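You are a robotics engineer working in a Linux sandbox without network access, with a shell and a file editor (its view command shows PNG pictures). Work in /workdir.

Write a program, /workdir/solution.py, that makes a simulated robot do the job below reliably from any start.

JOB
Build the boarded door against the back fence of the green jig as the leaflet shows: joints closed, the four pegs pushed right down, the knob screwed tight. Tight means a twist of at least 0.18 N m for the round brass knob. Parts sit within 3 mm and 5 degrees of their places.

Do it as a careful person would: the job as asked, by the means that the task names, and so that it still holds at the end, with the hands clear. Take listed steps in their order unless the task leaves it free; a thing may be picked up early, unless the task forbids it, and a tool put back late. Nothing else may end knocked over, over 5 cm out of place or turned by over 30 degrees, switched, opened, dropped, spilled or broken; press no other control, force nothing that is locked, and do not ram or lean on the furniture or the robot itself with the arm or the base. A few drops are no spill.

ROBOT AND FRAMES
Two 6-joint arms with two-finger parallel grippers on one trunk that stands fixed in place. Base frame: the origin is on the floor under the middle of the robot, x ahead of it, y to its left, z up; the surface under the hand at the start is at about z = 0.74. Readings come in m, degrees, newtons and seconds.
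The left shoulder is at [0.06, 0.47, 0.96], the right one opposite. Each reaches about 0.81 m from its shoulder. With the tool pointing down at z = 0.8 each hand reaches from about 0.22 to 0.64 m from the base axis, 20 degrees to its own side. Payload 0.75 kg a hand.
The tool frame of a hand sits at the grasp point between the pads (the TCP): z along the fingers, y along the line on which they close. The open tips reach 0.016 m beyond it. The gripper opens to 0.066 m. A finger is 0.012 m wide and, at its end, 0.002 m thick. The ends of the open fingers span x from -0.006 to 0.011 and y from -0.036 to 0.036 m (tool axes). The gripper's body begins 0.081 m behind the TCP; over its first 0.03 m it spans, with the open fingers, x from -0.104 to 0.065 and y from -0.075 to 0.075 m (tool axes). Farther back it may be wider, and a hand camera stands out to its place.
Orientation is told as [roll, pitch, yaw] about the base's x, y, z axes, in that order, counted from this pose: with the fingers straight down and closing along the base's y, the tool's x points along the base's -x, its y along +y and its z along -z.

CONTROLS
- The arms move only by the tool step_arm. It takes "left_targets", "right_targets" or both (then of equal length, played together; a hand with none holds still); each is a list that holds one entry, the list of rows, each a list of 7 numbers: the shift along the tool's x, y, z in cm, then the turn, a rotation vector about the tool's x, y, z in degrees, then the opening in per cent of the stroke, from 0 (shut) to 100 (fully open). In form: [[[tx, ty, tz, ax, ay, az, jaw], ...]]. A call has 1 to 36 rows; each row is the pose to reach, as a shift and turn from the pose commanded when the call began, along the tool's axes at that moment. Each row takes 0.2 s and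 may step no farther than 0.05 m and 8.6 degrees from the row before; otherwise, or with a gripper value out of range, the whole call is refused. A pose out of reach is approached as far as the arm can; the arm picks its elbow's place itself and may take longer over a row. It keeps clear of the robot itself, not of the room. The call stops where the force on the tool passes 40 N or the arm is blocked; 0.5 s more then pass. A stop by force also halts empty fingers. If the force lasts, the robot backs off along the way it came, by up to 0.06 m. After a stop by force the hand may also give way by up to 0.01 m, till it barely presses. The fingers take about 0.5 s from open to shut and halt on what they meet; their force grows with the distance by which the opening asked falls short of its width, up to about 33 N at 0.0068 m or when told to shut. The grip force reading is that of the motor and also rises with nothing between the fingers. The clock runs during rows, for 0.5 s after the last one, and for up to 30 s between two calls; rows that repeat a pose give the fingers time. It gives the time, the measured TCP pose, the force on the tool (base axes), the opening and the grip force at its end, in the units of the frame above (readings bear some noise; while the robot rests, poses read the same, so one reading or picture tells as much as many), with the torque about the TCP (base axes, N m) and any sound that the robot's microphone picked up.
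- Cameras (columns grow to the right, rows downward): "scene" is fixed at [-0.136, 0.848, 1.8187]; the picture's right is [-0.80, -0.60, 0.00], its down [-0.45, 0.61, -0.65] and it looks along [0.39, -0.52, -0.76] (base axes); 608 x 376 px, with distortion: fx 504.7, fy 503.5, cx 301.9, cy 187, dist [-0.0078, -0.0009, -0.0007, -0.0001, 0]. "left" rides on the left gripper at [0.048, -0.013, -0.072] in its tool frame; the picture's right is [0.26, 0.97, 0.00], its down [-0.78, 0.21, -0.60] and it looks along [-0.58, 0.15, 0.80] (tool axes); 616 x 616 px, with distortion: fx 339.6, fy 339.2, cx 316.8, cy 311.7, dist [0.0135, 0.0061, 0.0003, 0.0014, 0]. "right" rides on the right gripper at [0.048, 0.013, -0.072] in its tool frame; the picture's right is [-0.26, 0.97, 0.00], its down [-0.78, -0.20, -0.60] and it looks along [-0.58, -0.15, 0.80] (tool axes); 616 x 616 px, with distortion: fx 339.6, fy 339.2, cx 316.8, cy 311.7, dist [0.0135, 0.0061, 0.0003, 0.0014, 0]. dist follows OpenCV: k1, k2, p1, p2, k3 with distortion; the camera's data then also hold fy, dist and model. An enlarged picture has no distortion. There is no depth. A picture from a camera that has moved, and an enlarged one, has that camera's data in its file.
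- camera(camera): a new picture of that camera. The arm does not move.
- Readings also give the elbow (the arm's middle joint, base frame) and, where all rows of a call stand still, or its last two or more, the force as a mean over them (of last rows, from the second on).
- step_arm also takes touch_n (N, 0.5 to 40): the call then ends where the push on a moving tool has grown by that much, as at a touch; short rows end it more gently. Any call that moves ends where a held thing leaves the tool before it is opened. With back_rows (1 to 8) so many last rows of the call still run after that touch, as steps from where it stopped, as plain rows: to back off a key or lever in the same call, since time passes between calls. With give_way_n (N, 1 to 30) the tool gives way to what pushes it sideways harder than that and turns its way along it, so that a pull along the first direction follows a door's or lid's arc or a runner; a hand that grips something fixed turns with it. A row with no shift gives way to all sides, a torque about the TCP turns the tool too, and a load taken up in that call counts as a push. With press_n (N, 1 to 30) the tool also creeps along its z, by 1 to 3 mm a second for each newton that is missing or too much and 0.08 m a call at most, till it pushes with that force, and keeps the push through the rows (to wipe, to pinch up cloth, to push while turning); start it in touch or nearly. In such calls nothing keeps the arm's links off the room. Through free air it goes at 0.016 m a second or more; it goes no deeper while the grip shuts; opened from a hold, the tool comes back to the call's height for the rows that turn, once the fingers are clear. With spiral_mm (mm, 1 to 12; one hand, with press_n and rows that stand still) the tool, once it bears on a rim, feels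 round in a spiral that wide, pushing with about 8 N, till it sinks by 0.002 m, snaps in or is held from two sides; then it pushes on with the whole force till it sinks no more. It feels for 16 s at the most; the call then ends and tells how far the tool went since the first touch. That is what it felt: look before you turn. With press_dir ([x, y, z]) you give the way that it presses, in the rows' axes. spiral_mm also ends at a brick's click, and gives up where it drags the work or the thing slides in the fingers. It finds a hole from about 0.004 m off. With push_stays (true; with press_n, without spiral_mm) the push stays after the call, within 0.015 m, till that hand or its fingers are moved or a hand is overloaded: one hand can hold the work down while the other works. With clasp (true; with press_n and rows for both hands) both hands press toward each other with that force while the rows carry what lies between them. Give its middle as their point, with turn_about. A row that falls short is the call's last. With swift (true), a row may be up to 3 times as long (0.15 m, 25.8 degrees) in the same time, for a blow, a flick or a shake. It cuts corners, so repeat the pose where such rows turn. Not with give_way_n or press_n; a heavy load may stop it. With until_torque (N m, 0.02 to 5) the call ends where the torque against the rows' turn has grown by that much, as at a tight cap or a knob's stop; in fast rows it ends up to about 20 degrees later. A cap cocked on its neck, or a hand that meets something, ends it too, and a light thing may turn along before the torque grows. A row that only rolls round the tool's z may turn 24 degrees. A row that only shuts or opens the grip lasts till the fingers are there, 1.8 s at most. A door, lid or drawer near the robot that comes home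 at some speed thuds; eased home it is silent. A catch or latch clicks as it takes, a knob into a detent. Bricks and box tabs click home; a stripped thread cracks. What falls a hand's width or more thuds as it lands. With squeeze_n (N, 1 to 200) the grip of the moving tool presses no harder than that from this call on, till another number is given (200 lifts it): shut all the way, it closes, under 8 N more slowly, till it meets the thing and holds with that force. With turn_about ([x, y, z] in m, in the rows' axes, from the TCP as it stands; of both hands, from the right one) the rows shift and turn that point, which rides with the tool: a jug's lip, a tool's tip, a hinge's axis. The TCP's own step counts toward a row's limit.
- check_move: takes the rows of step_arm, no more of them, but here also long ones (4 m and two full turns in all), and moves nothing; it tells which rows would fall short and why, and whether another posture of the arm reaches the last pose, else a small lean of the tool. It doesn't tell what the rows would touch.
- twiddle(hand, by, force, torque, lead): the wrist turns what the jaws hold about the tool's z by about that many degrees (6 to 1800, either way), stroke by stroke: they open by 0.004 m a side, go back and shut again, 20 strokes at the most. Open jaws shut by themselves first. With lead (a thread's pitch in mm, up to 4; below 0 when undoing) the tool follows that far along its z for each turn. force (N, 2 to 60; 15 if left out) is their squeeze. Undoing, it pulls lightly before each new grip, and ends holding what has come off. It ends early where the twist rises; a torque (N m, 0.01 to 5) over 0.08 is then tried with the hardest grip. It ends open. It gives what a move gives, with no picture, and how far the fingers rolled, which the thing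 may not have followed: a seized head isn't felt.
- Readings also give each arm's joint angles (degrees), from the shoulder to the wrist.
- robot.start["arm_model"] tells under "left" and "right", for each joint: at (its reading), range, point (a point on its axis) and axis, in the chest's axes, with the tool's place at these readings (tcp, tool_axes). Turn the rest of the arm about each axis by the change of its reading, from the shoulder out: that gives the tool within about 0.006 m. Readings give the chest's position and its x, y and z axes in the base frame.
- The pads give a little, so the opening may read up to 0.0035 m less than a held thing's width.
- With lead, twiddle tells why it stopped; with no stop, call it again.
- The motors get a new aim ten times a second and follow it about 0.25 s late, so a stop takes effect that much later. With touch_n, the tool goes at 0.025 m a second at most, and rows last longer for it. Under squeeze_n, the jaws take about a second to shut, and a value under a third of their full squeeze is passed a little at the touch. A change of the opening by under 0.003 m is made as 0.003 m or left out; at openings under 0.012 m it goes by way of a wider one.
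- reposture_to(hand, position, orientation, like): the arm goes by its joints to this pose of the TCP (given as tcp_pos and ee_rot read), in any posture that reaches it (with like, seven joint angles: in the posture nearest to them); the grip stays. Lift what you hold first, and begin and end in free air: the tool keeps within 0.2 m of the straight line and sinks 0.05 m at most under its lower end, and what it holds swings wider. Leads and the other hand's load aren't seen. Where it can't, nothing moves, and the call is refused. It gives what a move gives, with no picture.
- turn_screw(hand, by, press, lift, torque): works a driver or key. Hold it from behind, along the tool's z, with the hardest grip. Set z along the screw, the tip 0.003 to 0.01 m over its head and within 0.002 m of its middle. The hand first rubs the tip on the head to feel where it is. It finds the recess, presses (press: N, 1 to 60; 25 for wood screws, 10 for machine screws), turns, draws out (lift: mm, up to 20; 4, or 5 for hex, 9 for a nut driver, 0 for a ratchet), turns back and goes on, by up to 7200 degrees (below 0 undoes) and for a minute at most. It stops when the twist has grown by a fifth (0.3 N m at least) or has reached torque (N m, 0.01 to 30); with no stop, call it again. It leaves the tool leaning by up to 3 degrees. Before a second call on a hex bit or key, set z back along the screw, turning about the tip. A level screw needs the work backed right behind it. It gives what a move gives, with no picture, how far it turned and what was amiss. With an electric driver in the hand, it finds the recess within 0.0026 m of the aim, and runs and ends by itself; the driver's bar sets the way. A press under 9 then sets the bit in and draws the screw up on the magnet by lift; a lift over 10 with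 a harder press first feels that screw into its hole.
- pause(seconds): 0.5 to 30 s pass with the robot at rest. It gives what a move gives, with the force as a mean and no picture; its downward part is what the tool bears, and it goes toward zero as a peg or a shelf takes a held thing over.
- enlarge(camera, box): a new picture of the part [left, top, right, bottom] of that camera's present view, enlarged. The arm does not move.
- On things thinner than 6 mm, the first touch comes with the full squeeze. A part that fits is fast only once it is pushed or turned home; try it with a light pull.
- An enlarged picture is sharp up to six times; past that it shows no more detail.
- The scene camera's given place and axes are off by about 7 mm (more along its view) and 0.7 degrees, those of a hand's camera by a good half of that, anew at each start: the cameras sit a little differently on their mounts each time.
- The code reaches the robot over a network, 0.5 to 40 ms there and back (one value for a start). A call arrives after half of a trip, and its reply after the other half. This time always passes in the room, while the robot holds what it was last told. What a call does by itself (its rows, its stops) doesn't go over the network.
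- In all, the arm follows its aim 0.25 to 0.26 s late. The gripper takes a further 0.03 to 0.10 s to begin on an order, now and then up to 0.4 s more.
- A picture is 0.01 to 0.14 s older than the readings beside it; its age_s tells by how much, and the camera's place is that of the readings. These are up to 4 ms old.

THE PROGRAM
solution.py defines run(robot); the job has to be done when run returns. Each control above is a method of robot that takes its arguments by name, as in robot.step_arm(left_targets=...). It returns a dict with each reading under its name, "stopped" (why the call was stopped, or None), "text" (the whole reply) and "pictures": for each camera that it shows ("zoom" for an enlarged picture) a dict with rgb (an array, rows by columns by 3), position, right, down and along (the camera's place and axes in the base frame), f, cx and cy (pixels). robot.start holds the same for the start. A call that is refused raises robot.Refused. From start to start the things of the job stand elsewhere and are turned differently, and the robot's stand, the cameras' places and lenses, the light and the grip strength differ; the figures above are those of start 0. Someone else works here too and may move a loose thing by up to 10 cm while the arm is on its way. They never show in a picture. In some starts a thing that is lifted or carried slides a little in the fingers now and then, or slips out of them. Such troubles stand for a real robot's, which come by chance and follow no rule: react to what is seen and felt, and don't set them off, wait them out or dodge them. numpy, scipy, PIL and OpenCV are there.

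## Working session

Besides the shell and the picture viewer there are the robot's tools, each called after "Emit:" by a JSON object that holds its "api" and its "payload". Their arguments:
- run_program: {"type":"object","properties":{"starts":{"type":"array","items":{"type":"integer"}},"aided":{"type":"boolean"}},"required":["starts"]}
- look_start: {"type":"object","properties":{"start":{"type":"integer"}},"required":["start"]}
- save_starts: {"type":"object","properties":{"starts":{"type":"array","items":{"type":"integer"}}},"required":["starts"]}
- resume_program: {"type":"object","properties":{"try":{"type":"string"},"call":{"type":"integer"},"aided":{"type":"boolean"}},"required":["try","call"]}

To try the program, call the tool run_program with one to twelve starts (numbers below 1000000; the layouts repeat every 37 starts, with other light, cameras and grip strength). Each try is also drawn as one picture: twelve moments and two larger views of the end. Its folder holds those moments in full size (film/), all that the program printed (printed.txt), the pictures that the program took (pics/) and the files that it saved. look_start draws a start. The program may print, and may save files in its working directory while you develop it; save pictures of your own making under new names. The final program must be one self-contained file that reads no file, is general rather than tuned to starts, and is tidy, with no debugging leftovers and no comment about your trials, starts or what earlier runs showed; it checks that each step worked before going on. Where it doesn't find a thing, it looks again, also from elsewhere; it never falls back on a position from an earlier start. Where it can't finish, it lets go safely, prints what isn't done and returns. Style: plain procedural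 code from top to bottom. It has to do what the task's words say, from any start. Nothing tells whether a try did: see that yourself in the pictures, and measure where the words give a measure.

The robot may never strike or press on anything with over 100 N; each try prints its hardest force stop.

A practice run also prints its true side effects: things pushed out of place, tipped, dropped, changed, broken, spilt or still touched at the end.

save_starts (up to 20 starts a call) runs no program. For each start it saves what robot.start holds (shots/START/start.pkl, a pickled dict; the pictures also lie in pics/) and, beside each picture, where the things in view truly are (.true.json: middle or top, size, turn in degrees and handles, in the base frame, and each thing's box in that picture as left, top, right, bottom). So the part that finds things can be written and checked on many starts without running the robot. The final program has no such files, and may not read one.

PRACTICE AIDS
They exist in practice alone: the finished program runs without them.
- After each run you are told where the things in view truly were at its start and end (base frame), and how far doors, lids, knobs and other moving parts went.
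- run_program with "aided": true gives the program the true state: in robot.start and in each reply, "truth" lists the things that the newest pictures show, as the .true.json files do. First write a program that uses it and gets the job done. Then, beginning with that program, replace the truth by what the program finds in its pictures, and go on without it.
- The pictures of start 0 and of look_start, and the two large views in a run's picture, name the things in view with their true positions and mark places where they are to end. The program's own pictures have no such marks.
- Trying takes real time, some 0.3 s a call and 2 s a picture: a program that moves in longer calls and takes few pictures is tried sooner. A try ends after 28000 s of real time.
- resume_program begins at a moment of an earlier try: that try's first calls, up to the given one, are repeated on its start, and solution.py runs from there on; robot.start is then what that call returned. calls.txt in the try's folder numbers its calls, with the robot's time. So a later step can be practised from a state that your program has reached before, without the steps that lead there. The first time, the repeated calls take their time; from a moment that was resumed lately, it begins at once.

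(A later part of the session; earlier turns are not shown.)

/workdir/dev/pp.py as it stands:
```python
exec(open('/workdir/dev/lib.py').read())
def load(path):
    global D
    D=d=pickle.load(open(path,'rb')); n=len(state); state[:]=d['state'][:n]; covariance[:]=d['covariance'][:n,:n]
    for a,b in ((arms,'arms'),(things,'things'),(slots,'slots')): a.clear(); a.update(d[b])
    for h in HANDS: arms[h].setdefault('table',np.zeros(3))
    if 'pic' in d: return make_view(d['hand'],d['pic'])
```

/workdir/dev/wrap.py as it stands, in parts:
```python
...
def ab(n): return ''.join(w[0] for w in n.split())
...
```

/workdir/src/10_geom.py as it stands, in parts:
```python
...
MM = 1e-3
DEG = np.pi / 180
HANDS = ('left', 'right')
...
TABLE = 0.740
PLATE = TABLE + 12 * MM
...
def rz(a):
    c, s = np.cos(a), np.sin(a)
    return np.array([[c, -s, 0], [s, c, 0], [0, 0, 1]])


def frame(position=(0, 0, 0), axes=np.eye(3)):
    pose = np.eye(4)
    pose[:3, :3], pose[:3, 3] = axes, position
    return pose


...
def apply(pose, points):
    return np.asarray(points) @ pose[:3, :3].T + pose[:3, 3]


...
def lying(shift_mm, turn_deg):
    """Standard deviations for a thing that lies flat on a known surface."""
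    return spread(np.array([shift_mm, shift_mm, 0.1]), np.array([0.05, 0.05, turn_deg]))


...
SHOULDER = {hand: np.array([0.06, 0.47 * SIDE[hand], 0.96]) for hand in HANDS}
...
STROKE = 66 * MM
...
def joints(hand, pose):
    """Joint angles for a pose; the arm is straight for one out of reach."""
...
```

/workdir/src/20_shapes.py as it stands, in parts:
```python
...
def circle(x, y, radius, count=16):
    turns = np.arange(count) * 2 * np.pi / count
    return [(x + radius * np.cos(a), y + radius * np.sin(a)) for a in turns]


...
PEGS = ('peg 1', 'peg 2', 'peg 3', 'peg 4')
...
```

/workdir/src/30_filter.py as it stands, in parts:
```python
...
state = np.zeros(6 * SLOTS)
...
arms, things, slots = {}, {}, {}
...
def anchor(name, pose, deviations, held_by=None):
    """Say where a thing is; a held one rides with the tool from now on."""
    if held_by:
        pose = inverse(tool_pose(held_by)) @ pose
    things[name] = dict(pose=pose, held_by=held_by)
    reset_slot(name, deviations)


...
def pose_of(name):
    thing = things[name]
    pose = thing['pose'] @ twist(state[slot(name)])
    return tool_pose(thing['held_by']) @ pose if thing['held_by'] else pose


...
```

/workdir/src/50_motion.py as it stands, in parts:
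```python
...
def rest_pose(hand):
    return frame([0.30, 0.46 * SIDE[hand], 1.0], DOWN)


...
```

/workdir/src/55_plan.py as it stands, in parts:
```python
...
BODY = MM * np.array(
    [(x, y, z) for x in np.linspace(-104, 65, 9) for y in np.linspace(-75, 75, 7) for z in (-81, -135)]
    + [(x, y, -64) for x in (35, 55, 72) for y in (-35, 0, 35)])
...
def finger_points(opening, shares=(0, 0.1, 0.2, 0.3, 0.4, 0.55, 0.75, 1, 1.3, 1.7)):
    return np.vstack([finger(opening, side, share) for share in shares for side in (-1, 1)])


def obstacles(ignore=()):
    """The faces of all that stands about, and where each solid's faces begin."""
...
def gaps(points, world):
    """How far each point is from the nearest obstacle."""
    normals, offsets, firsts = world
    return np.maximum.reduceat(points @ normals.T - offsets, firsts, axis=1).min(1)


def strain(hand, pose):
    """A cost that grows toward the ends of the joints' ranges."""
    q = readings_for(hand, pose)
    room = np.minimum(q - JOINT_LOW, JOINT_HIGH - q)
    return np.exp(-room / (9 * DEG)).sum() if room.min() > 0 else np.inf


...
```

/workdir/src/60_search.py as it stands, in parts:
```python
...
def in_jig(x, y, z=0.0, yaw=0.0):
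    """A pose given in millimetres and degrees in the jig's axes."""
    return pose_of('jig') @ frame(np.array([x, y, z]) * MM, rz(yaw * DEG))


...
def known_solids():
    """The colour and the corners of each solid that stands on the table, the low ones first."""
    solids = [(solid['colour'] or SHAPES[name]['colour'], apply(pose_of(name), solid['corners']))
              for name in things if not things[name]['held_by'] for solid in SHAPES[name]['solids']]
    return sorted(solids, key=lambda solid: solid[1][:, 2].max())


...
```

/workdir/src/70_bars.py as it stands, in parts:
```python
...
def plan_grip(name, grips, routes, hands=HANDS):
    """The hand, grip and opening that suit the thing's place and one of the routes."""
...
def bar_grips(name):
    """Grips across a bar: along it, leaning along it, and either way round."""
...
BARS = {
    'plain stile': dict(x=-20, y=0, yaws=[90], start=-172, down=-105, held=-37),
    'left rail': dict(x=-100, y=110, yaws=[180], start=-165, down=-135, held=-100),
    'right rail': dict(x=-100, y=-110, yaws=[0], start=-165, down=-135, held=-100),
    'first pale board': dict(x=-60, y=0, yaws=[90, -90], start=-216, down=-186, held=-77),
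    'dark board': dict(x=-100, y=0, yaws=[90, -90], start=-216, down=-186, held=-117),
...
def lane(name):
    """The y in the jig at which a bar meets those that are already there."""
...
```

```bash
cd /workdir && for s in 1 2 7; do echo == $s; grep "# knob" runs/028_start$s/trace.txt | cut -c1-120; done; echo; awk '/===== studded/{f=1} f' runs/028_start11/trace.txt | head -40 | cut -c1-170
```

```text
== 1
c732 t1353 # knob 7.5 160 7.4 [] [-180.7   -1.3   -0. ]
c747 t1371 # knob 5.0 160 6.2 [] [-181.3    1.1    0.1]
c759 t1387 # knob 4.4 160 6.0 [] [-183.2    0.9    0.1]
c773 t1405 # knob 3.1 160 5.5 [] [-184.5    0.2    0.2]
c786 t1421 # knob 2.0 160 5.5 [] [-183.1    0.6    0.2]
c806 t1442 # knob 1.2 160 5.6 [] [-183.     1.3    0.3]
c823 t1460 # knob 0.2 -12.8 5.6 [14.5 23.3 25.4 32.3 31.4] [-183.3   -0.3    0.3]
== 2
c647 t1178 # knob 5.1 160 4.6 [] [-180.2    0.9    0.1]
c661 t1196 # knob 4.3 160 6.0 [] [-180.7    1.8    0.1]
c674 t1213 # knob 3.2 160 5.7 [] [-180.8    0.3    0. ]
c686 t1229 # knob 2.5 160 5.1 [] [-180.6   -0.2    0.1]
c703 t1249 # knob 1.6 160 4.6 [] [-181.     0.6    0. ]
c718 t1266 # knob 0.8 160 4.2 [] [-181.4   -0.1    0. ]
c732 t1282 # knob -0.1 -12.0 4.3 [25.7 23.6 32.8 29.7 28.6] [-181.9   -0.9   -0. ]
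== 7
c729 t1269 # knob 5.6 160 6.5 [] [-180.4   -0.9    0.2]
c742 t1285 # knob 4.7 160 5.0 [] [-180.5   -0.7    0.2]
c754 t1301 # knob 3.7 160 5.0 [] [-181.2   -0.4    0.2]
c766 t1316 # knob 2.9 160 5.4 [] [-181.9    0.4    0.2]
c778 t1331 # knob 2.0 160 5.4 [] [-181.6    1.4    0.2]
c794 t1349 # knob 1.0 160 5.5 [] [-181.4    1.1    0.2]
c809 t1365 # knob -0.1 -12.6 5.6 [14.3 21.4 28.4 22.4 24.4] [-180.7    1.1    0.2]
c822 t1378 # knob -0.1 -93.0 5.4 [32.5 36.6 39.6 34.6 38.6] [-182.7    2.5    0.2]

c458 t879 ===== studded stile
c462 t891 glide right [ 385.2 -107.4  807.5] miss [-1.9  0.2 -0.6] 0.3 F [-0.3 -1.1  1.1] o 65.6
c464 t892   v464 j:0.70 l:0.48 kb:0.97 r:0.96 rr:0.78 /5
c464 t892   v464 j:0.51 kb:0.97 r:0.96 rr:0.87 /5
c464 t892   v464 kb:0.97 r:0.96 rr:0.82 /4
c464 t892     err kb(-3.2,-7.7) r(-2.2,-8.2) rr(-0.2,-6.5)
c464 t892   v464 ss:0.92 /1
c465 t895 glide right [ 385.4 -107.7  782.5] miss [ 0.4  1.8 -0.2] 0.3 F [-1.3  1.9  1.7] o 52.8
c466 t896 glide right [ 385.4 -107.7  782.5] miss [-0.5  0.6 -0.3] 0.3 F [ 2.9  4.  -2.9] o 52.8
c467 t897 glide right [ 385.4 -107.7  762.5] miss [-0.7  0.8 13.7] 0.6 F [-8.2 -9.5 22.3] o 51.8
c468 t898 glide right [ 385.4 -107.7  762.5] miss [-0.7  1.5 13.7] 0.5 F [-16.8 -18.3  26.3] o 50.6
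c469 t900 glide right [ 385.4 -107.7  762.5] miss [-0.7  1.5 13.7] 0.5 F [-13.5 -13.4  30.3] o 50.6
c470 t901 STOP stopped in row 4 (right hand): the force on the tool passed its limit at 41 N (the readings are from after the stop); the commanded pose is now the measure
c472 t905 glide right [ 385.4 -105.7  816.7] miss [3.8 4.  4.7] 1.3 F [ 0.3 -0.1 -3.5] o 52.8
c476 t913 glide left [ 298.5  459.6 1040.1] miss [ 0.5 -0.1 -0.5] 0.4 F [ 0.4  1.1 -3.2] o 65.6
c481 t920   v481 j:0.92 /1
c481 t920   v481 ss:0.94 /0
c483 t925 glide right [ 385.3 -107.7  807.5] miss [-0.5 -0.2  0.2] 0.2 F [2.1 1.3 1.6] o 65.6
c485 t926   v485 j:0.66 l:0.48 kb:0.97 r:0.96 rr:0.83 /5
c485 t926   v485 j:0.54 kb:0.97 r:0.96 rr:0.88 /4
c485 t926   v485 kb:0.94 r:0.96 rr:0.88 /3
c485 t926     err kb(-3.1,-7.7) r(-2.2,-8.2) rr(-0.1,-6.3)
c485 t926   v485 ss:0.96 /1
c486 t929 glide right [ 385.4 -107.6  782.5] miss [ 0.8 -0.4 -0.7] 0.3 F [0.3 1.3 1.9] o 52.8
c487 t930 glide right [ 385.4 -107.6  762.5] miss [ 0.8  0.6 14. ] 0.3 F [-13.4 -16.6  25.3] o 50.6
c488 t932 glide right [ 385.4 -107.6  762.5] miss [ 0.8  0.7 13.9] 0.3 F [-5.9 -9.3 28.6] o 50.6
c489 t933 glide right [ 385.4 -107.6  762.5] miss [ 0.7  0.8 13.8] 0.4 F [ -8.4 -12.7  35.3] o 50.2
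c490 t934 STOP stopped in row 4 (right hand): the force on the tool passed its limit at 43 N (the readings are from after the stop); the commanded pose is now the measure
c492 t938 glide right [ 386.6 -106.8  816.8] miss [3.7 2.9 3.7] 0.9 F [ 0.   0.  -2.5] o 52.8
c496 t946 glide left [ 304.3  459.5 1039.7] miss [-0.5  0.1 -0.2] 0.3 F [ 0.8 -0.6 -2.3] o 65.6
c503 t960   v503 j:0.95 /1
c503 t960   v503 ss:0.94 /0
c506 t969 glide right [ 385.9 -107.5  807.5] miss [-0.1 -0.7 -1.1] 0.4 F [-2.4 -2.6  0.7] o 65.6
c508 t970   v508 j:0.67 l:0.52 kb:0.97 r:0.96 rr:0.86 /4
c508 t970   v508 j:0.57 kb:0.96 r:0.96 rr:0.89 /4
c508 t970   v508 kb:0.97 r:0.96 rr:0.88 /2
c508 t970     err kb(-3.1,-7.7) r(-2.2,-8.2) rr(-0.1,-6.2)
c508 t970   v508 ss:0.94 /0
c509 t972 glide right [ 385.6 -107.7  782.4] miss [0.8 0.8 1.4] 0.6 F [1.3 0.6 2.3] o 52.8
c510 t973 glide right [ 385.6 -107.7  782.4] miss [-0.9 -1.2 -1.2] 0.3 F [-5.3 -5.   1.6] o 52.8
```

View /workdir/runs/028_start11/film.png

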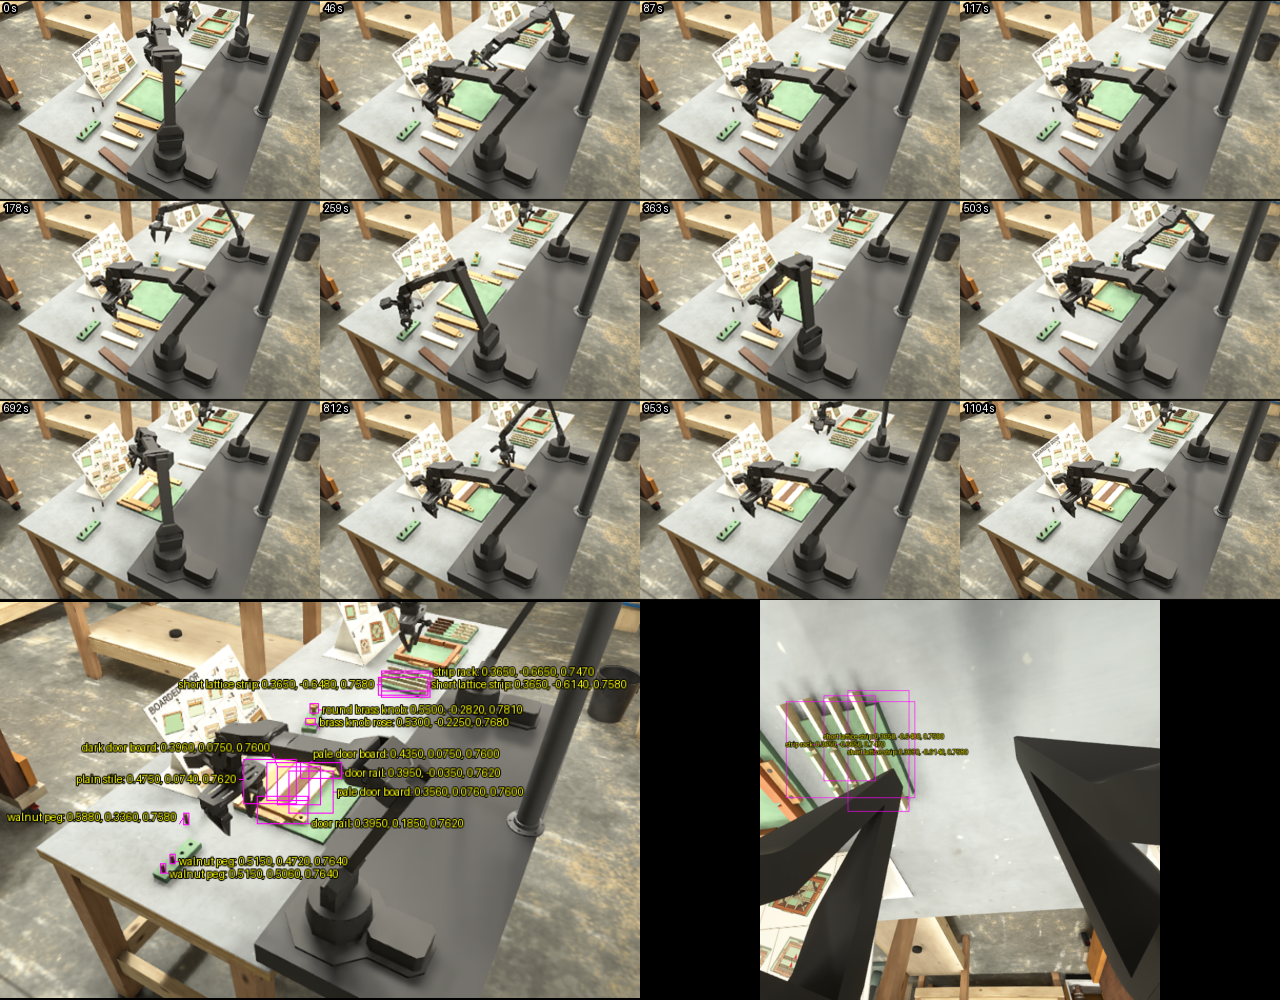

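```bash
cd /workdir && export OMP_NUM_THREADS=1 && cat > dev/h3.py <<'E'
exec(open('/workdir/dev/pp.py').read())
L={}
for d in sorted(glob.glob('runs/02[45]_*')):
    s=int(d.split('start')[1]); T={}
    for f in sorted(glob.glob(d+'/look*.pkl')):
        try: x=pickle.load(open(f,'rb'))
        except Exception as e: continue
        for t in x['seen'] or []: T.setdefault((t['name'],tuple(np.round(np.array(t['centre'])[:2]/.012))),t)
    U=[]
    for t in T.values():
        if not any(u['name']==t['name'] and np.linalg.norm(np.array(u['centre'])-t['centre'])<.008 for u in U): U.append(t)
    L[s]=U; print(s,len(U),sorted(ab(t['name']) for t in U if 'strip' not in t['name']))
pickle.dump(L,open('dev/layouts.pkl','wb')); print(L[0][0]); print(pickle.load(open('dev/jigs.pkl','rb')).__class__)
E
python3 dev/h3.py
```

```text
0 19 ['bkr', 'ddb', 'dr', 'dr', 'kb', 'l', 'pb', 'pdb', 'pdb', 'ps', 'rbk', 'ss', 'wp', 'wp', 'wp', 'wp']
1 18 ['bkr', 'ddb', 'dr', 'dr', 'kb', 'l', 'pb', 'pdb', 'pdb', 'ps', 'rbk', 'ss', 'wp', 'wp', 'wp', 'wp']
10 19 ['bkr', 'ddb', 'dr', 'dr', 'kb', 'l', 'pb', 'pdb', 'pdb', 'ps', 'rbk', 'ss', 'wp', 'wp', 'wp', 'wp']
11 19 ['bkr', 'ddb', 'dr', 'dr', 'kb', 'l', 'pb', 'pdb', 'pdb', 'ps', 'rbk', 'ss', 'wp', 'wp', 'wp', 'wp']
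2 18 ['bkr', 'ddb', 'dr', 'dr', 'kb', 'l', 'pb', 'pdb', 'pdb', 'ps', 'rbk', 'ss', 'wp', 'wp', 'wp', 'wp']
3 19 ['bkr', 'ddb', 'dr', 'dr', 'kb', 'l', 'pb', 'pdb', 'pdb', 'ps', 'rbk', 'ss', 'wp', 'wp', 'wp', 'wp']
4 21 ['bkr', 'ddb', 'dr', 'dr', 'kb', 'l', 'pb', 'pdb', 'pdb', 'ps', 'rbk', 'ss', 'wp', 'wp', 'wp', 'wp']
5 19 ['bkr', 'ddb', 'dr', 'dr', 'kb', 'l', 'pb', 'pdb', 'pdb', 'ps', 'rbk', 'ss', 'wp', 'wp', 'wp', 'wp']
6 18 ['bkr', 'ddb', 'dr', 'dr', 'kb', 'l', 'pb', 'pdb', 'pdb', 'ps', 'rbk', 'ss', 'wp', 'wp', 'wp', 'wp']
7 21 ['bkr', 'ddb', 'dr', 'dr', 'kb', 'l', 'pb', 'pdb', 'pdb', 'ps', 'rbk', 'ss', 'wp', 'wp', 'wp', 'wp']
8 21 ['bkr', 'ddb', 'dr', 'dr', 'kb', 'l', 'pb', 'pdb', 'pdb', 'ps', 'rbk', 'ss', 'wp', 'wp', 'wp', 'wp']
9 20 ['bkr', 'ddb', 'dr', 'dr', 'kb', 'l', 'pb', 'pdb', 'pdb', 'ps', 'rbk', 'ss', 'wp', 'wp', 'wp', 'wp']
12 19 ['bkr', 'ddb', 'dr', 'dr', 'kb', 'l', 'pb', 'pdb', 'pdb', 'ps', 'rbk', 'ss', 'wp', 'wp', 'wp', 'wp']
13 18 ['bkr', 'ddb', 'dr', 'dr', 'kb', 'l', 'pb', 'pdb', 'pdb', 'ps', 'rbk', 'ss', 'wp', 'wp', 'wp', 'wp']
14 20 ['bkr', 'ddb', 'dr', 'dr', 'kb', 'l', 'pb', 'pdb', 'pdb', 'ps', 'rbk', 'ss', 'wp', 'wp', 'wp', 'wp']
15 20 ['bkr', 'ddb', 'dr', 'dr', 'kb', 'l', 'pb', 'pdb', 'pdb', 'ps', 'rbk', 'ss', 'wp', 'wp', 'wp', 'wp']
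16 19 ['bkr', 'ddb', 'dr', 'dr', 'kb', 'l', 'pb', 'pdb', 'pdb', 'ps', 'rbk', 'ss', 'wp', 'wp', 'wp', 'wp']
17 20 ['bkr', 'ddb', 'dr', 'dr', 'kb', 'l', 'pb', 'pdb', 'pdb', 'ps', 'rbk', 'ss', 'wp', 'wp', 'wp', 'wp']
18 19 ['bkr', 'ddb', 'dr', 'dr', 'kb', 'l', 'pb', 'pdb', 'pdb', 'ps', 'rbk', 'ss', 'wp', 'wp', 'wp', 'wp']
19 20 ['bkr', 'ddb', 'dr', 'dr', 'kb', 'l', 'pb', 'pdb', 'pdb', 'ps', 'rbk', 'ss', 'wp', 'wp', 'wp', 'wp']
{'name': 'plain stile', 'centre': [0.47, 0.273, 0.75], 'size': [0.26, 0.04, 0.02], 'yaw': 2.0, 'tilt': 0, 'foot_top_z': [0.74, 0.76]}
<class 'list'>
```

```bash
cd /workdir && export OMP_NUM_THREADS=1 && cat > dev/lay.py <<'E'
exec(open('/workdir/dev/pp.py').read())
def note(*a): pass
LAY=pickle.load(open('/workdir/dev/layouts.pkl','rb'))
JIG={0:(595,75),7:(595,75),4:(545,75),6:(545,-75),8:(545,25),15:(595,25),10:(645,25),16:(645,25),11:(495,75),3:(545,125),5:(545,125)}
JIG.update({s:(595,-25) for s in (1,9,12,14,17,18)}); JIG.update({s:(545,-25) for s in (2,13,19)})
def set_layout(s):
    v=load('/workdir/runs/028_start2/look0013.pkl') if False else load(sorted(glob.glob('/workdir/runs/028_start2/look*.pkl'))[20])
    state[:]=0; things.clear(); jx,jy=JIG[s]; anchor('jig',frame([jx*MM,jy*MM,PLATE]),lying(1,1)); pegs=list(PEGS)
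    for h in HANDS: arms[h]['q']=joints(h,rest_pose(h)); arms[h]['opening']=STROKE
    for t in LAY[s]:
        c=np.array(t['centre']); y=t['yaw']*DEG; n=t['name']; p=np.r_[c[:2],t['foot_top_z'][0]]; L=c[1]>jy*MM
        m={'plain stile':(n,180),'studded stile':(n,0),'door rail':('left rail' if L else 'right rail',-90),'dark door board':('dark board',0),'pale door board':('first pale board' if L else 'last pale board',0),'peg block':(n,0),'knob block':(n,0),'brass knob rose':('rose',0),'round brass knob':('knob',0)}.get(n)
        if m: anchor(m[0],frame(p,rz(y+m[1]*DEG)),lying(1,1))
        elif n=='walnut peg': anchor(pegs.pop(0),frame(p),lying(1,0))
        elif n=='leaflet': R=rz(y+np.pi/2); anchor(n,frame(np.r_[c[:2],TABLE]-R@[.0965,0,0],R),lying(1,1))
def build(name):
    b=BARS[name]; anchor(name,in_jig(b['x'],b['y'],0,b['yaws'][0]),lying(1,1))
E
cat > dev/h4.py <<'E'
exec(open('/workdir/dev/lay.py').read())
for s in range(20):
    set_layout(s); out=[]
    for name,bar in BARS.items():
        routes = [[in_jig(x, lane(name), 0, yaw) for x in (bar['start'], bar['down'] + 17)] for yaw in bar['yaws']]
        try:
            hand, grip, opening, route = plan_grip(name, bar_grips(name), routes); P=pose_of(name)@grip; w=obstacles([name])
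            f=gaps(apply(P,finger_points(opening)),w).min()/MM; b=gaps(apply(P,BODY),w).min()/MM; st=max(strain(hand,r@grip) for r in routes[route])
            bad=f<2 or b<10 or strain(hand,P)>1 or st>1
            out.append('%s:%s'%(ab(name),hand[0])+(' o%.0f f%.1f b%.0f s%.1f/%.1f a%.0f'%(opening/MM,f,b,strain(hand,P),st,grip[0,3]/MM) if bad or opening<.05 else ''))
        except Trouble as e: out.append(ab(name)+':NONE')
        build(name)
    print(s,' | '.join(out))
E
time python3 dev/h4.py
```

```text
0 ps:l | lr:l | rr:r | fpb:l | db:l | lpb:r | ss:r o53 f1.6 b28 s0.6/0.6 a9
1 ps:l o58 f5.6 b31 s0.2/1.0 a26 | lr:l | rr:r | fpb:l | db:l | lpb:r | ss:r
2 ps:l | lr:l | rr:r | fpb:l | db:l | lpb:r | ss:r
3 ps:l | lr:l | rr:r | fpb:l | db:l | lpb:r | ss:r
4 ps:l o58 f1.9 b57 s0.2/0.2 a5 | lr:l | rr:r | fpb:l | db:l | lpb:r | ss:r
5 ps:l | lr:l | rr:r | fpb:l | db:l | lpb:r | ss:r
6 ps:l | lr:l | rr:r | fpb:l | db:l | lpb:r | ss:r
7 ps:l | lr:l | rr:r | fpb:l | db:l | lpb:r | ss:r
8 ps:l | lr:l | rr:r | fpb:l | db:l | lpb:r | ss:r
9 ps:l o58 f5.6 b42 s0.3/1.0 a26 | lr:l | rr:r | fpb:l | db:l | lpb:r | ss:r
10 ps:l o58 f5.6 b40 s0.7/1.2 a41 | lr:l | rr:r | fpb:l | db:l | lpb:r | ss:r
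11 ps:l | lr:l | rr:r | fpb:l | db:l | lpb:r | ss:r o53 f-3.5 b54 s0.1/0.4 a26
12 ps:l o58 f5.6 b31 s0.2/1.0 a26 | lr:l | rr:r | fpb:l | db:l | lpb:r | ss:r
13 ps:l | lr:l | rr:r | fpb:l | db:l | lpb:r | ss:r
14 ps:l o58 f5.6 b35 s0.5/1.0 a26 | lr:l | rr:r | fpb:l | db:l | lpb:r | ss:r
15 ps:l | lr:l | rr:r | fpb:l | db:l | lpb:r | ss:r
16 ps:l o58 f1.7 b31 s0.3/1.2 a41 | lr:l | rr:r | fpb:l | db:l | lpb:r | ss:r
17 ps:l o53 f-2.6 b23 s0.2/0.7 a41 | lr:l | rr:r | fpb:l | db:l | lpb:r | ss:r
18 ps:NONE | lr:l o49 f-2.0 b58 s0.1/0.1 a53 | rr:r | fpb:l | db:l | lpb:r | ss:r
19 ps:l | lr:l | rr:r | fpb:l | db:l | lpb:r | ss:r
real	0m35.916s
user	0m35.571s
sys	0m0.317s
```

```bash
cd /workdir && export OMP_NUM_THREADS=1 && cat >> dev/lay.py <<'E'
def plan_view(title='',extra=(),S=.62):
    W,H=int(1300*S),int(800*S); im=np.full((H,W,3),235,np.uint8)
    px=lambda p:np.c_[(650-p[:,1]*1e3)*S,(950-p[:,0]*1e3)*S]
    col=dict(green=(90,160,90),fence=(120,190,230),wood=(70,150,220),dark=(40,60,110),pale=(255,255,255),warm=(200,200,150))
    for c,k in known_solids():
        h=cv2.convexHull((16*px(k)).astype(np.int32)); cv2.fillConvexPoly(im,h,col[c],cv2.LINE_AA,4); cv2.polylines(im,[h],True,(0,0,0),1,cv2.LINE_AA,4)
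    for h in HANDS: cv2.circle(im,tuple(int(x) for x in px(SHOULDER[h][None])[0]),int(595*S),(0,0,255),1)
    for pts,c in extra:
        for u,v in px(pts): cv2.circle(im,(int(u),int(v)),1,c,-1)
    cv2.putText(im,title,(5,25),0,.8,(0,0,0),2); return im
def grid(ims,cols):
    ims=ims+[np.zeros_like(ims[0])]*(-len(ims)%cols); cv2.imwrite('/tmp/s.png',np.vstack([np.hstack(ims[i:i+cols]) for i in range(0,len(ims),cols)]))
E
cat > dev/h5.py <<'E'
exec(open('/workdir/dev/lay.py').read())
ims=[]
for s in (11,17,18,0,4,16): set_layout(s); ims.append(plan_view(str(s)))
grid(ims,2)
E
python3 dev/h5.py
```

```text
(no output)
```

View /tmp/s.png

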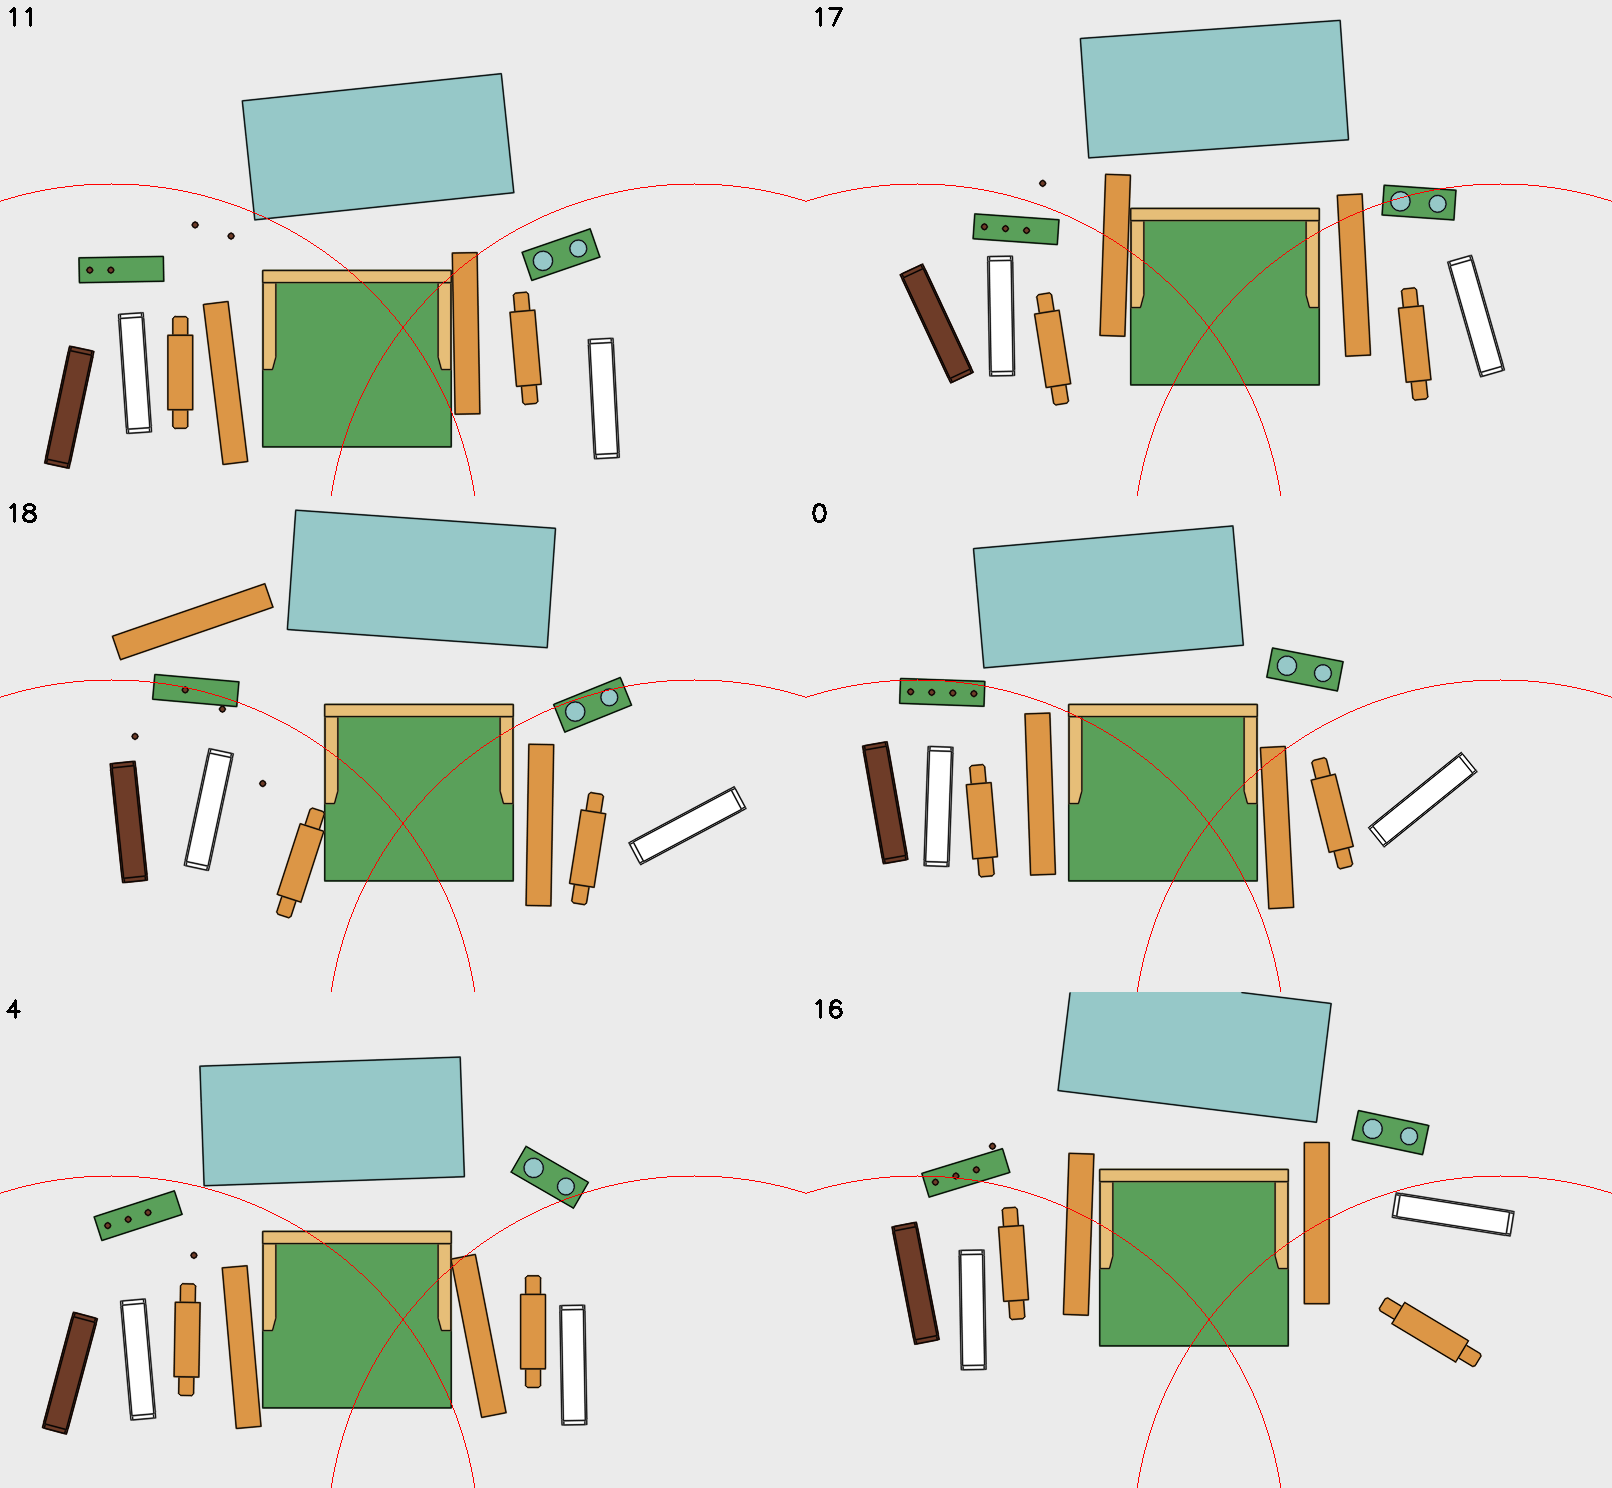

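```bash
cd /workdir && for s in 1 2 7 8 10 11; do echo "== $s"; grep -E "=====|# (down|stroke|seat|rail)" runs/028_start$s/trace.txt | awk '/===== peg 1/{exit} {print}' | sed -E 's/^c[0-9]+ t[0-9]+ //; s/ +/ /g; s/\[ /[/g; s/# //' | awk '/=====/{printf "\n%s:", $2 $3; next} /^stroke 0/{n++; if(l!="s0"){printf " |%s",$0}; l="s0"; next} {printf " |%s",$0; l=""}' | grep -E "pale|dark|stud" | cut -c1-1100; done
```

```text
== 1
firstpale: |down [-185. 0.2 0.5] |stroke 0 -171.0 [-169.6 1.7 0.8] [-6.7 6.5 3.4] |seat -0.0 50.1 0 2.1 -> [-0.7 -0.6]
darkboard: |down [-186.7 0.4 0.5] |stroke 0 -172.7 [-171.6 1.1 1. ] [-7.2 6.5 2.8] |seat 0.0 13.9 0 1.0 -> [-0.9 -0.7]
lastpale: |down [-184.7 -1.5 0.4] |stroke 0 -170.7 [-168.4 -1.1 0.5] [-7. -5.2 1.1] |seat -0.0 14.6 0 0 -> [-1.2 -1.1]
studdedstile: |down [-218.7 -0.8 0.4] |stroke 0 -204.7 [-204.6 0.1 0.7] [-5.9 -7.1 1. ] |seat 0.0 12.6 0 1.6 -> [-0.2 0.6]
== 2
firstpale: |down [-185.2 0.8 0.3] |stroke 0 -171.2 [-168.4 1.7 0.3] [-6.3 8.2 1. ] |seat -0.0 35.0 0 1.4 -> [-0.7 -0.8]
darkboard: |down [-186.4 0.9 0.3] |stroke 0 -172.4 [-170.8 2. 0.2] [-6.5 7.4 0.9] |seat 0.0 14.5 0 0.7 -> [-0.6 -0.6]
lastpale: |down [-185.7 -1. 0.3] |stroke 0 -171.7 [-168.8 -1.7 0.7] [-4.7 -6.1 1. ] |seat -0.0 15.3 0 0.1 -> [-3.7 -3.6]
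studdedstile: |down [-218.6 -0.6 0.3] |stroke 0 -204.6 [-204.3 -0.5 0.3] [-5.1 -5.6 0.7] |seat -0.0 11.8 0 1.5 -> [-0.6 -0.4]
== 7
firstpale: |down [-184.1 1.6 0.2] |stroke 0 -170.1 [-177. -0.2 0. ] [-11.9 9.1 6.1] |stroke 1 -173.0 [-176.9 -0.2 0. ] [-8.3 3.8 6.7] |stroke 2 -172.9 [-176.5 0.3 0. ] [-8.7 2.5 6.6] |stroke 3 -172.5 [-176.5 -0.1 0. ] [-5.5 3.5 7.4] |stroke 4 -172.5 [-176.4 0.5 0.1] [-14.3 6.4 6.6] |stroke 5 -172.4 [-176.3 0.2 0.1] [-6.9 6.6 7.5] |stroke 6 -172.3 [-174.8 2.1 -0.1] [-14.8 3.6 7. ] |stroke 7 -170.8 [-174.7 1.5 0. ] [-7.1 3.8 4.7] |down [-184.9 1.9 0.2] |stroke 0 -170.9 [-178.2 -1.7 0.3] [-12.3 6.2 4.6] |stroke 1 -174.2 [-176.4 -2.3 -0.3] [-3.1 -3. 8.4] |stroke 2 -172.4 [-176.1 -1.4 0.1] [-13.4 4.3 4. ] |stroke 3 -172.1 [-175.4 -3.2 0.2] [-13.1 7.7 3.1] |stroke 4 -171.4 [-174.2 -2.5 -0. ] [-15.6 6.6 5.8] |stroke 5 -170.2 [-173.5 -3.9 -0.2] [-9.1 6.5 4.3] |stroke 6 -169.5 [-169.4 -1.4 0.1] [-11.6 0.3 4. ] |stroke 0 -137.4 [-140.6 -2.6 -0.3] [-8.3 4.7 2.4] |seat 0.0 23.4 0 0.2 -> [-0.8 -0.7]
darkboard: |down [-186.1 1. 0.1] |stroke 0 -172.1 [-171.7 1.2 0.1] [-6.9 5.2 2.5] |seat 0.0 16.4 0 0.5 -> [-0.8 -0.8]
lastpale: |down [-185.6 -0.4 0.1] |stroke 0 -171.6 [-170.1 -2. 0.5] [-8. -8.2 3.4] |seat -0.0 14.7 0 0 -> [-1.1 -0.8]
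studdedstile: |down [-216. -0.2 0.1] |stroke 0 -202.0 [-201. -2.1 0.4] [-7.7 -7.8 0.4] |seat -0.0 13.8 0 1.3 -> [-0.1 -0.1]
== 8
firstpale: |down [-184.4 0.7 0.3] |stroke 0 -170.4 [-177. 0.2 0.2] [-9.9 11.7 4.7] |stroke 1 -173.0 [-176.9 0.3 0.2] [-8.9 7.2 6.6] |stroke 2 -172.9 [-176.6 0.8 0.1] [-8.7 4.8 4.9] |stroke 3 -172.6 [-176.5 0.6 0.2] [-3.5 1.5 1.8] |stroke 4 -172.5 [-176.5 0.7 0.1] [-5. -4.1 11.5] |stroke 5 -172.5 [-176.3 0.5 0.2] [-11.5 13.7 4.7] |stroke 6 -172.3 [-175.5 1.9 -0.1] [-15. 7.4 6.1] |stroke 7 -171.5 [-175. 1. 0.] [-1. -6. -2.8] |down [-184.9 0.2 0.3] |stroke 0 -170.9 [-169.6 1.1 0.4] [-6.1 6.8 1.4] |seat 0.0 15.0 0 0.6 -> [-0.8 -0.8]
darkboard: |down [-186. 0.4 0.3] |stroke 0 -172.0 [-170.4 1. 0.4] [-5.4 5.8 1. ] |seat -0.0 15.1 0 0.8 -> [-0.6 -0.6]
lastpale: |down [-185.8 -1.6 0.2] |stroke 0 -171.8 [-170.4 -1.5 0.1] [-1.6 -3.3 0.3] |seat -0.0 12.8 0 0.1 -> [-1. -0.9]
studdedstile: |down [-218.1 -1.3 0.2] |stroke 0 -204.1 [-202.3 -0.7 -0.4] [-6.5 -9.1 0. ] |seat 0.0 13.6 0 1.6 -> [-0.3 0. ]
== 10
firstpale: |down [-184.5 0.2 0.4] |stroke 0 -170.5 [-178. -2.5 0.5] [-13.2 8.5 4.8] |stroke 1 -174.0 [-168.7 0.3 0.6] [-7.1 4.5 2.6] |stroke 0 -142 [-140.8 0.4 0.6] [-10.5 8.5 1.7] |seat 0.0 80.4 0 1.4 -> [-0.7 -0.9]
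darkboard: |down [-184.9 0.2 0.3] |stroke 0 -170.9 [-169.4 1.4 0.5] [-8.5 6.5 0.9] |seat -0.0 42.5 0 0.7 -> [-0.7 -0.4]
lastpale: |down [-183.2 0.5 0.2] |stroke 0 -169.2 [-167.8 -2.4 0.1] [-8.5 -8.7 2.4] |seat -0.0 14.0 0 0.4 -> [-1.1 -0.9]
studdedstile: |down [-217.8 -2.3 0.2] |stroke 0 -203.8 [-201.9 -1.1 0.1] [-8.9 -8.8 0.1] |seat 0.0 12.2 0 2.3 -> [-0.1 0. ]
== 11
firstpale: |down [-186.7 1. 0.2] |stroke 0 -172.7 [-179.1 -0.8 -0. ] [-9.8 6.9 3. ] |stroke 1 -175.1 [-177.8 -1.1 -0.1] [-10.6 5.9 3.2] |stroke 2 -173.8 [-177.2 -1.3 0.2] [-10.8 5.2 3.1] |stroke 3 -173.2 [-176.6 -3.5 0.3] [-8.9 5.6 0.2] |stroke 4 -172.6 [-175.7 -3. 0. ] [-11.6 4. 4.2] |stroke 5 -171.7 [-175.3 -4.7 0. ] [-12. 10.6 3.5] |stroke 6 -171.3 [-172.2 -2.7 -0.2] [-14.3 4.9 4.8] |stroke 0 -140.2 [-171.5 -6.8 -1.1] [-22.5 15.4 11.3] |stroke 1 -167.5 [-164.5 -4.1 -0.2] [3.2 -7.2 -1.4] |stroke 0 -132.5 [-134.2 -2.4 -0.5] [-7.3 4.1 0.8] |seat 0.0 19.1 0 0 -> [-0.5 -0.4]
darkboard: |down [-186.7 0.5 0.2] |stroke 0 -172.7 [-179.9 -0.6 0.2] [-8. 5.6 2.8] |stroke 1 -175.9 [-178.9 -0.7 0.3] [-7.9 4. 4.7] |stroke 2 -174.9 [-178.5 -0.9 0.4] [-10.4 4.5 4.4] |stroke 3 -174.5 [-177.2 -3.9 0.2] [-7.7 4.9 2.7] |stroke 4 -173.2 [-175.9 -3.8 0.2] [-10. 1.5 4.4] |stroke 5 -171.9 [-175.6 -5.6 0.6] [-9.7 6.8 1.5] |stroke 6 -171.6 [-172.8 -2.9 -0.1] [-11.6 0. 5.9] |stroke 7 -168.8 [-172. -5.1 -0.1] [-11.6 5.2 2.8] |down [-186.4 -0.6 0.3] |stroke 0 -172.4 [-171.7 -0.2 0.2] [-5.4 5.8 -0.3] |seat 0.0 16.5 0 0 -> [-0.9 -0.8]
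lastpale: |down [-184.5 -1.2 0.2] |stroke 0 -170.5 [-167.6 -0.8 0.1] [-4.3 -7.9 3. ] |seat -0.0 13.8 0 0 -> [-0.8 -0.8]
studdedstile:
```

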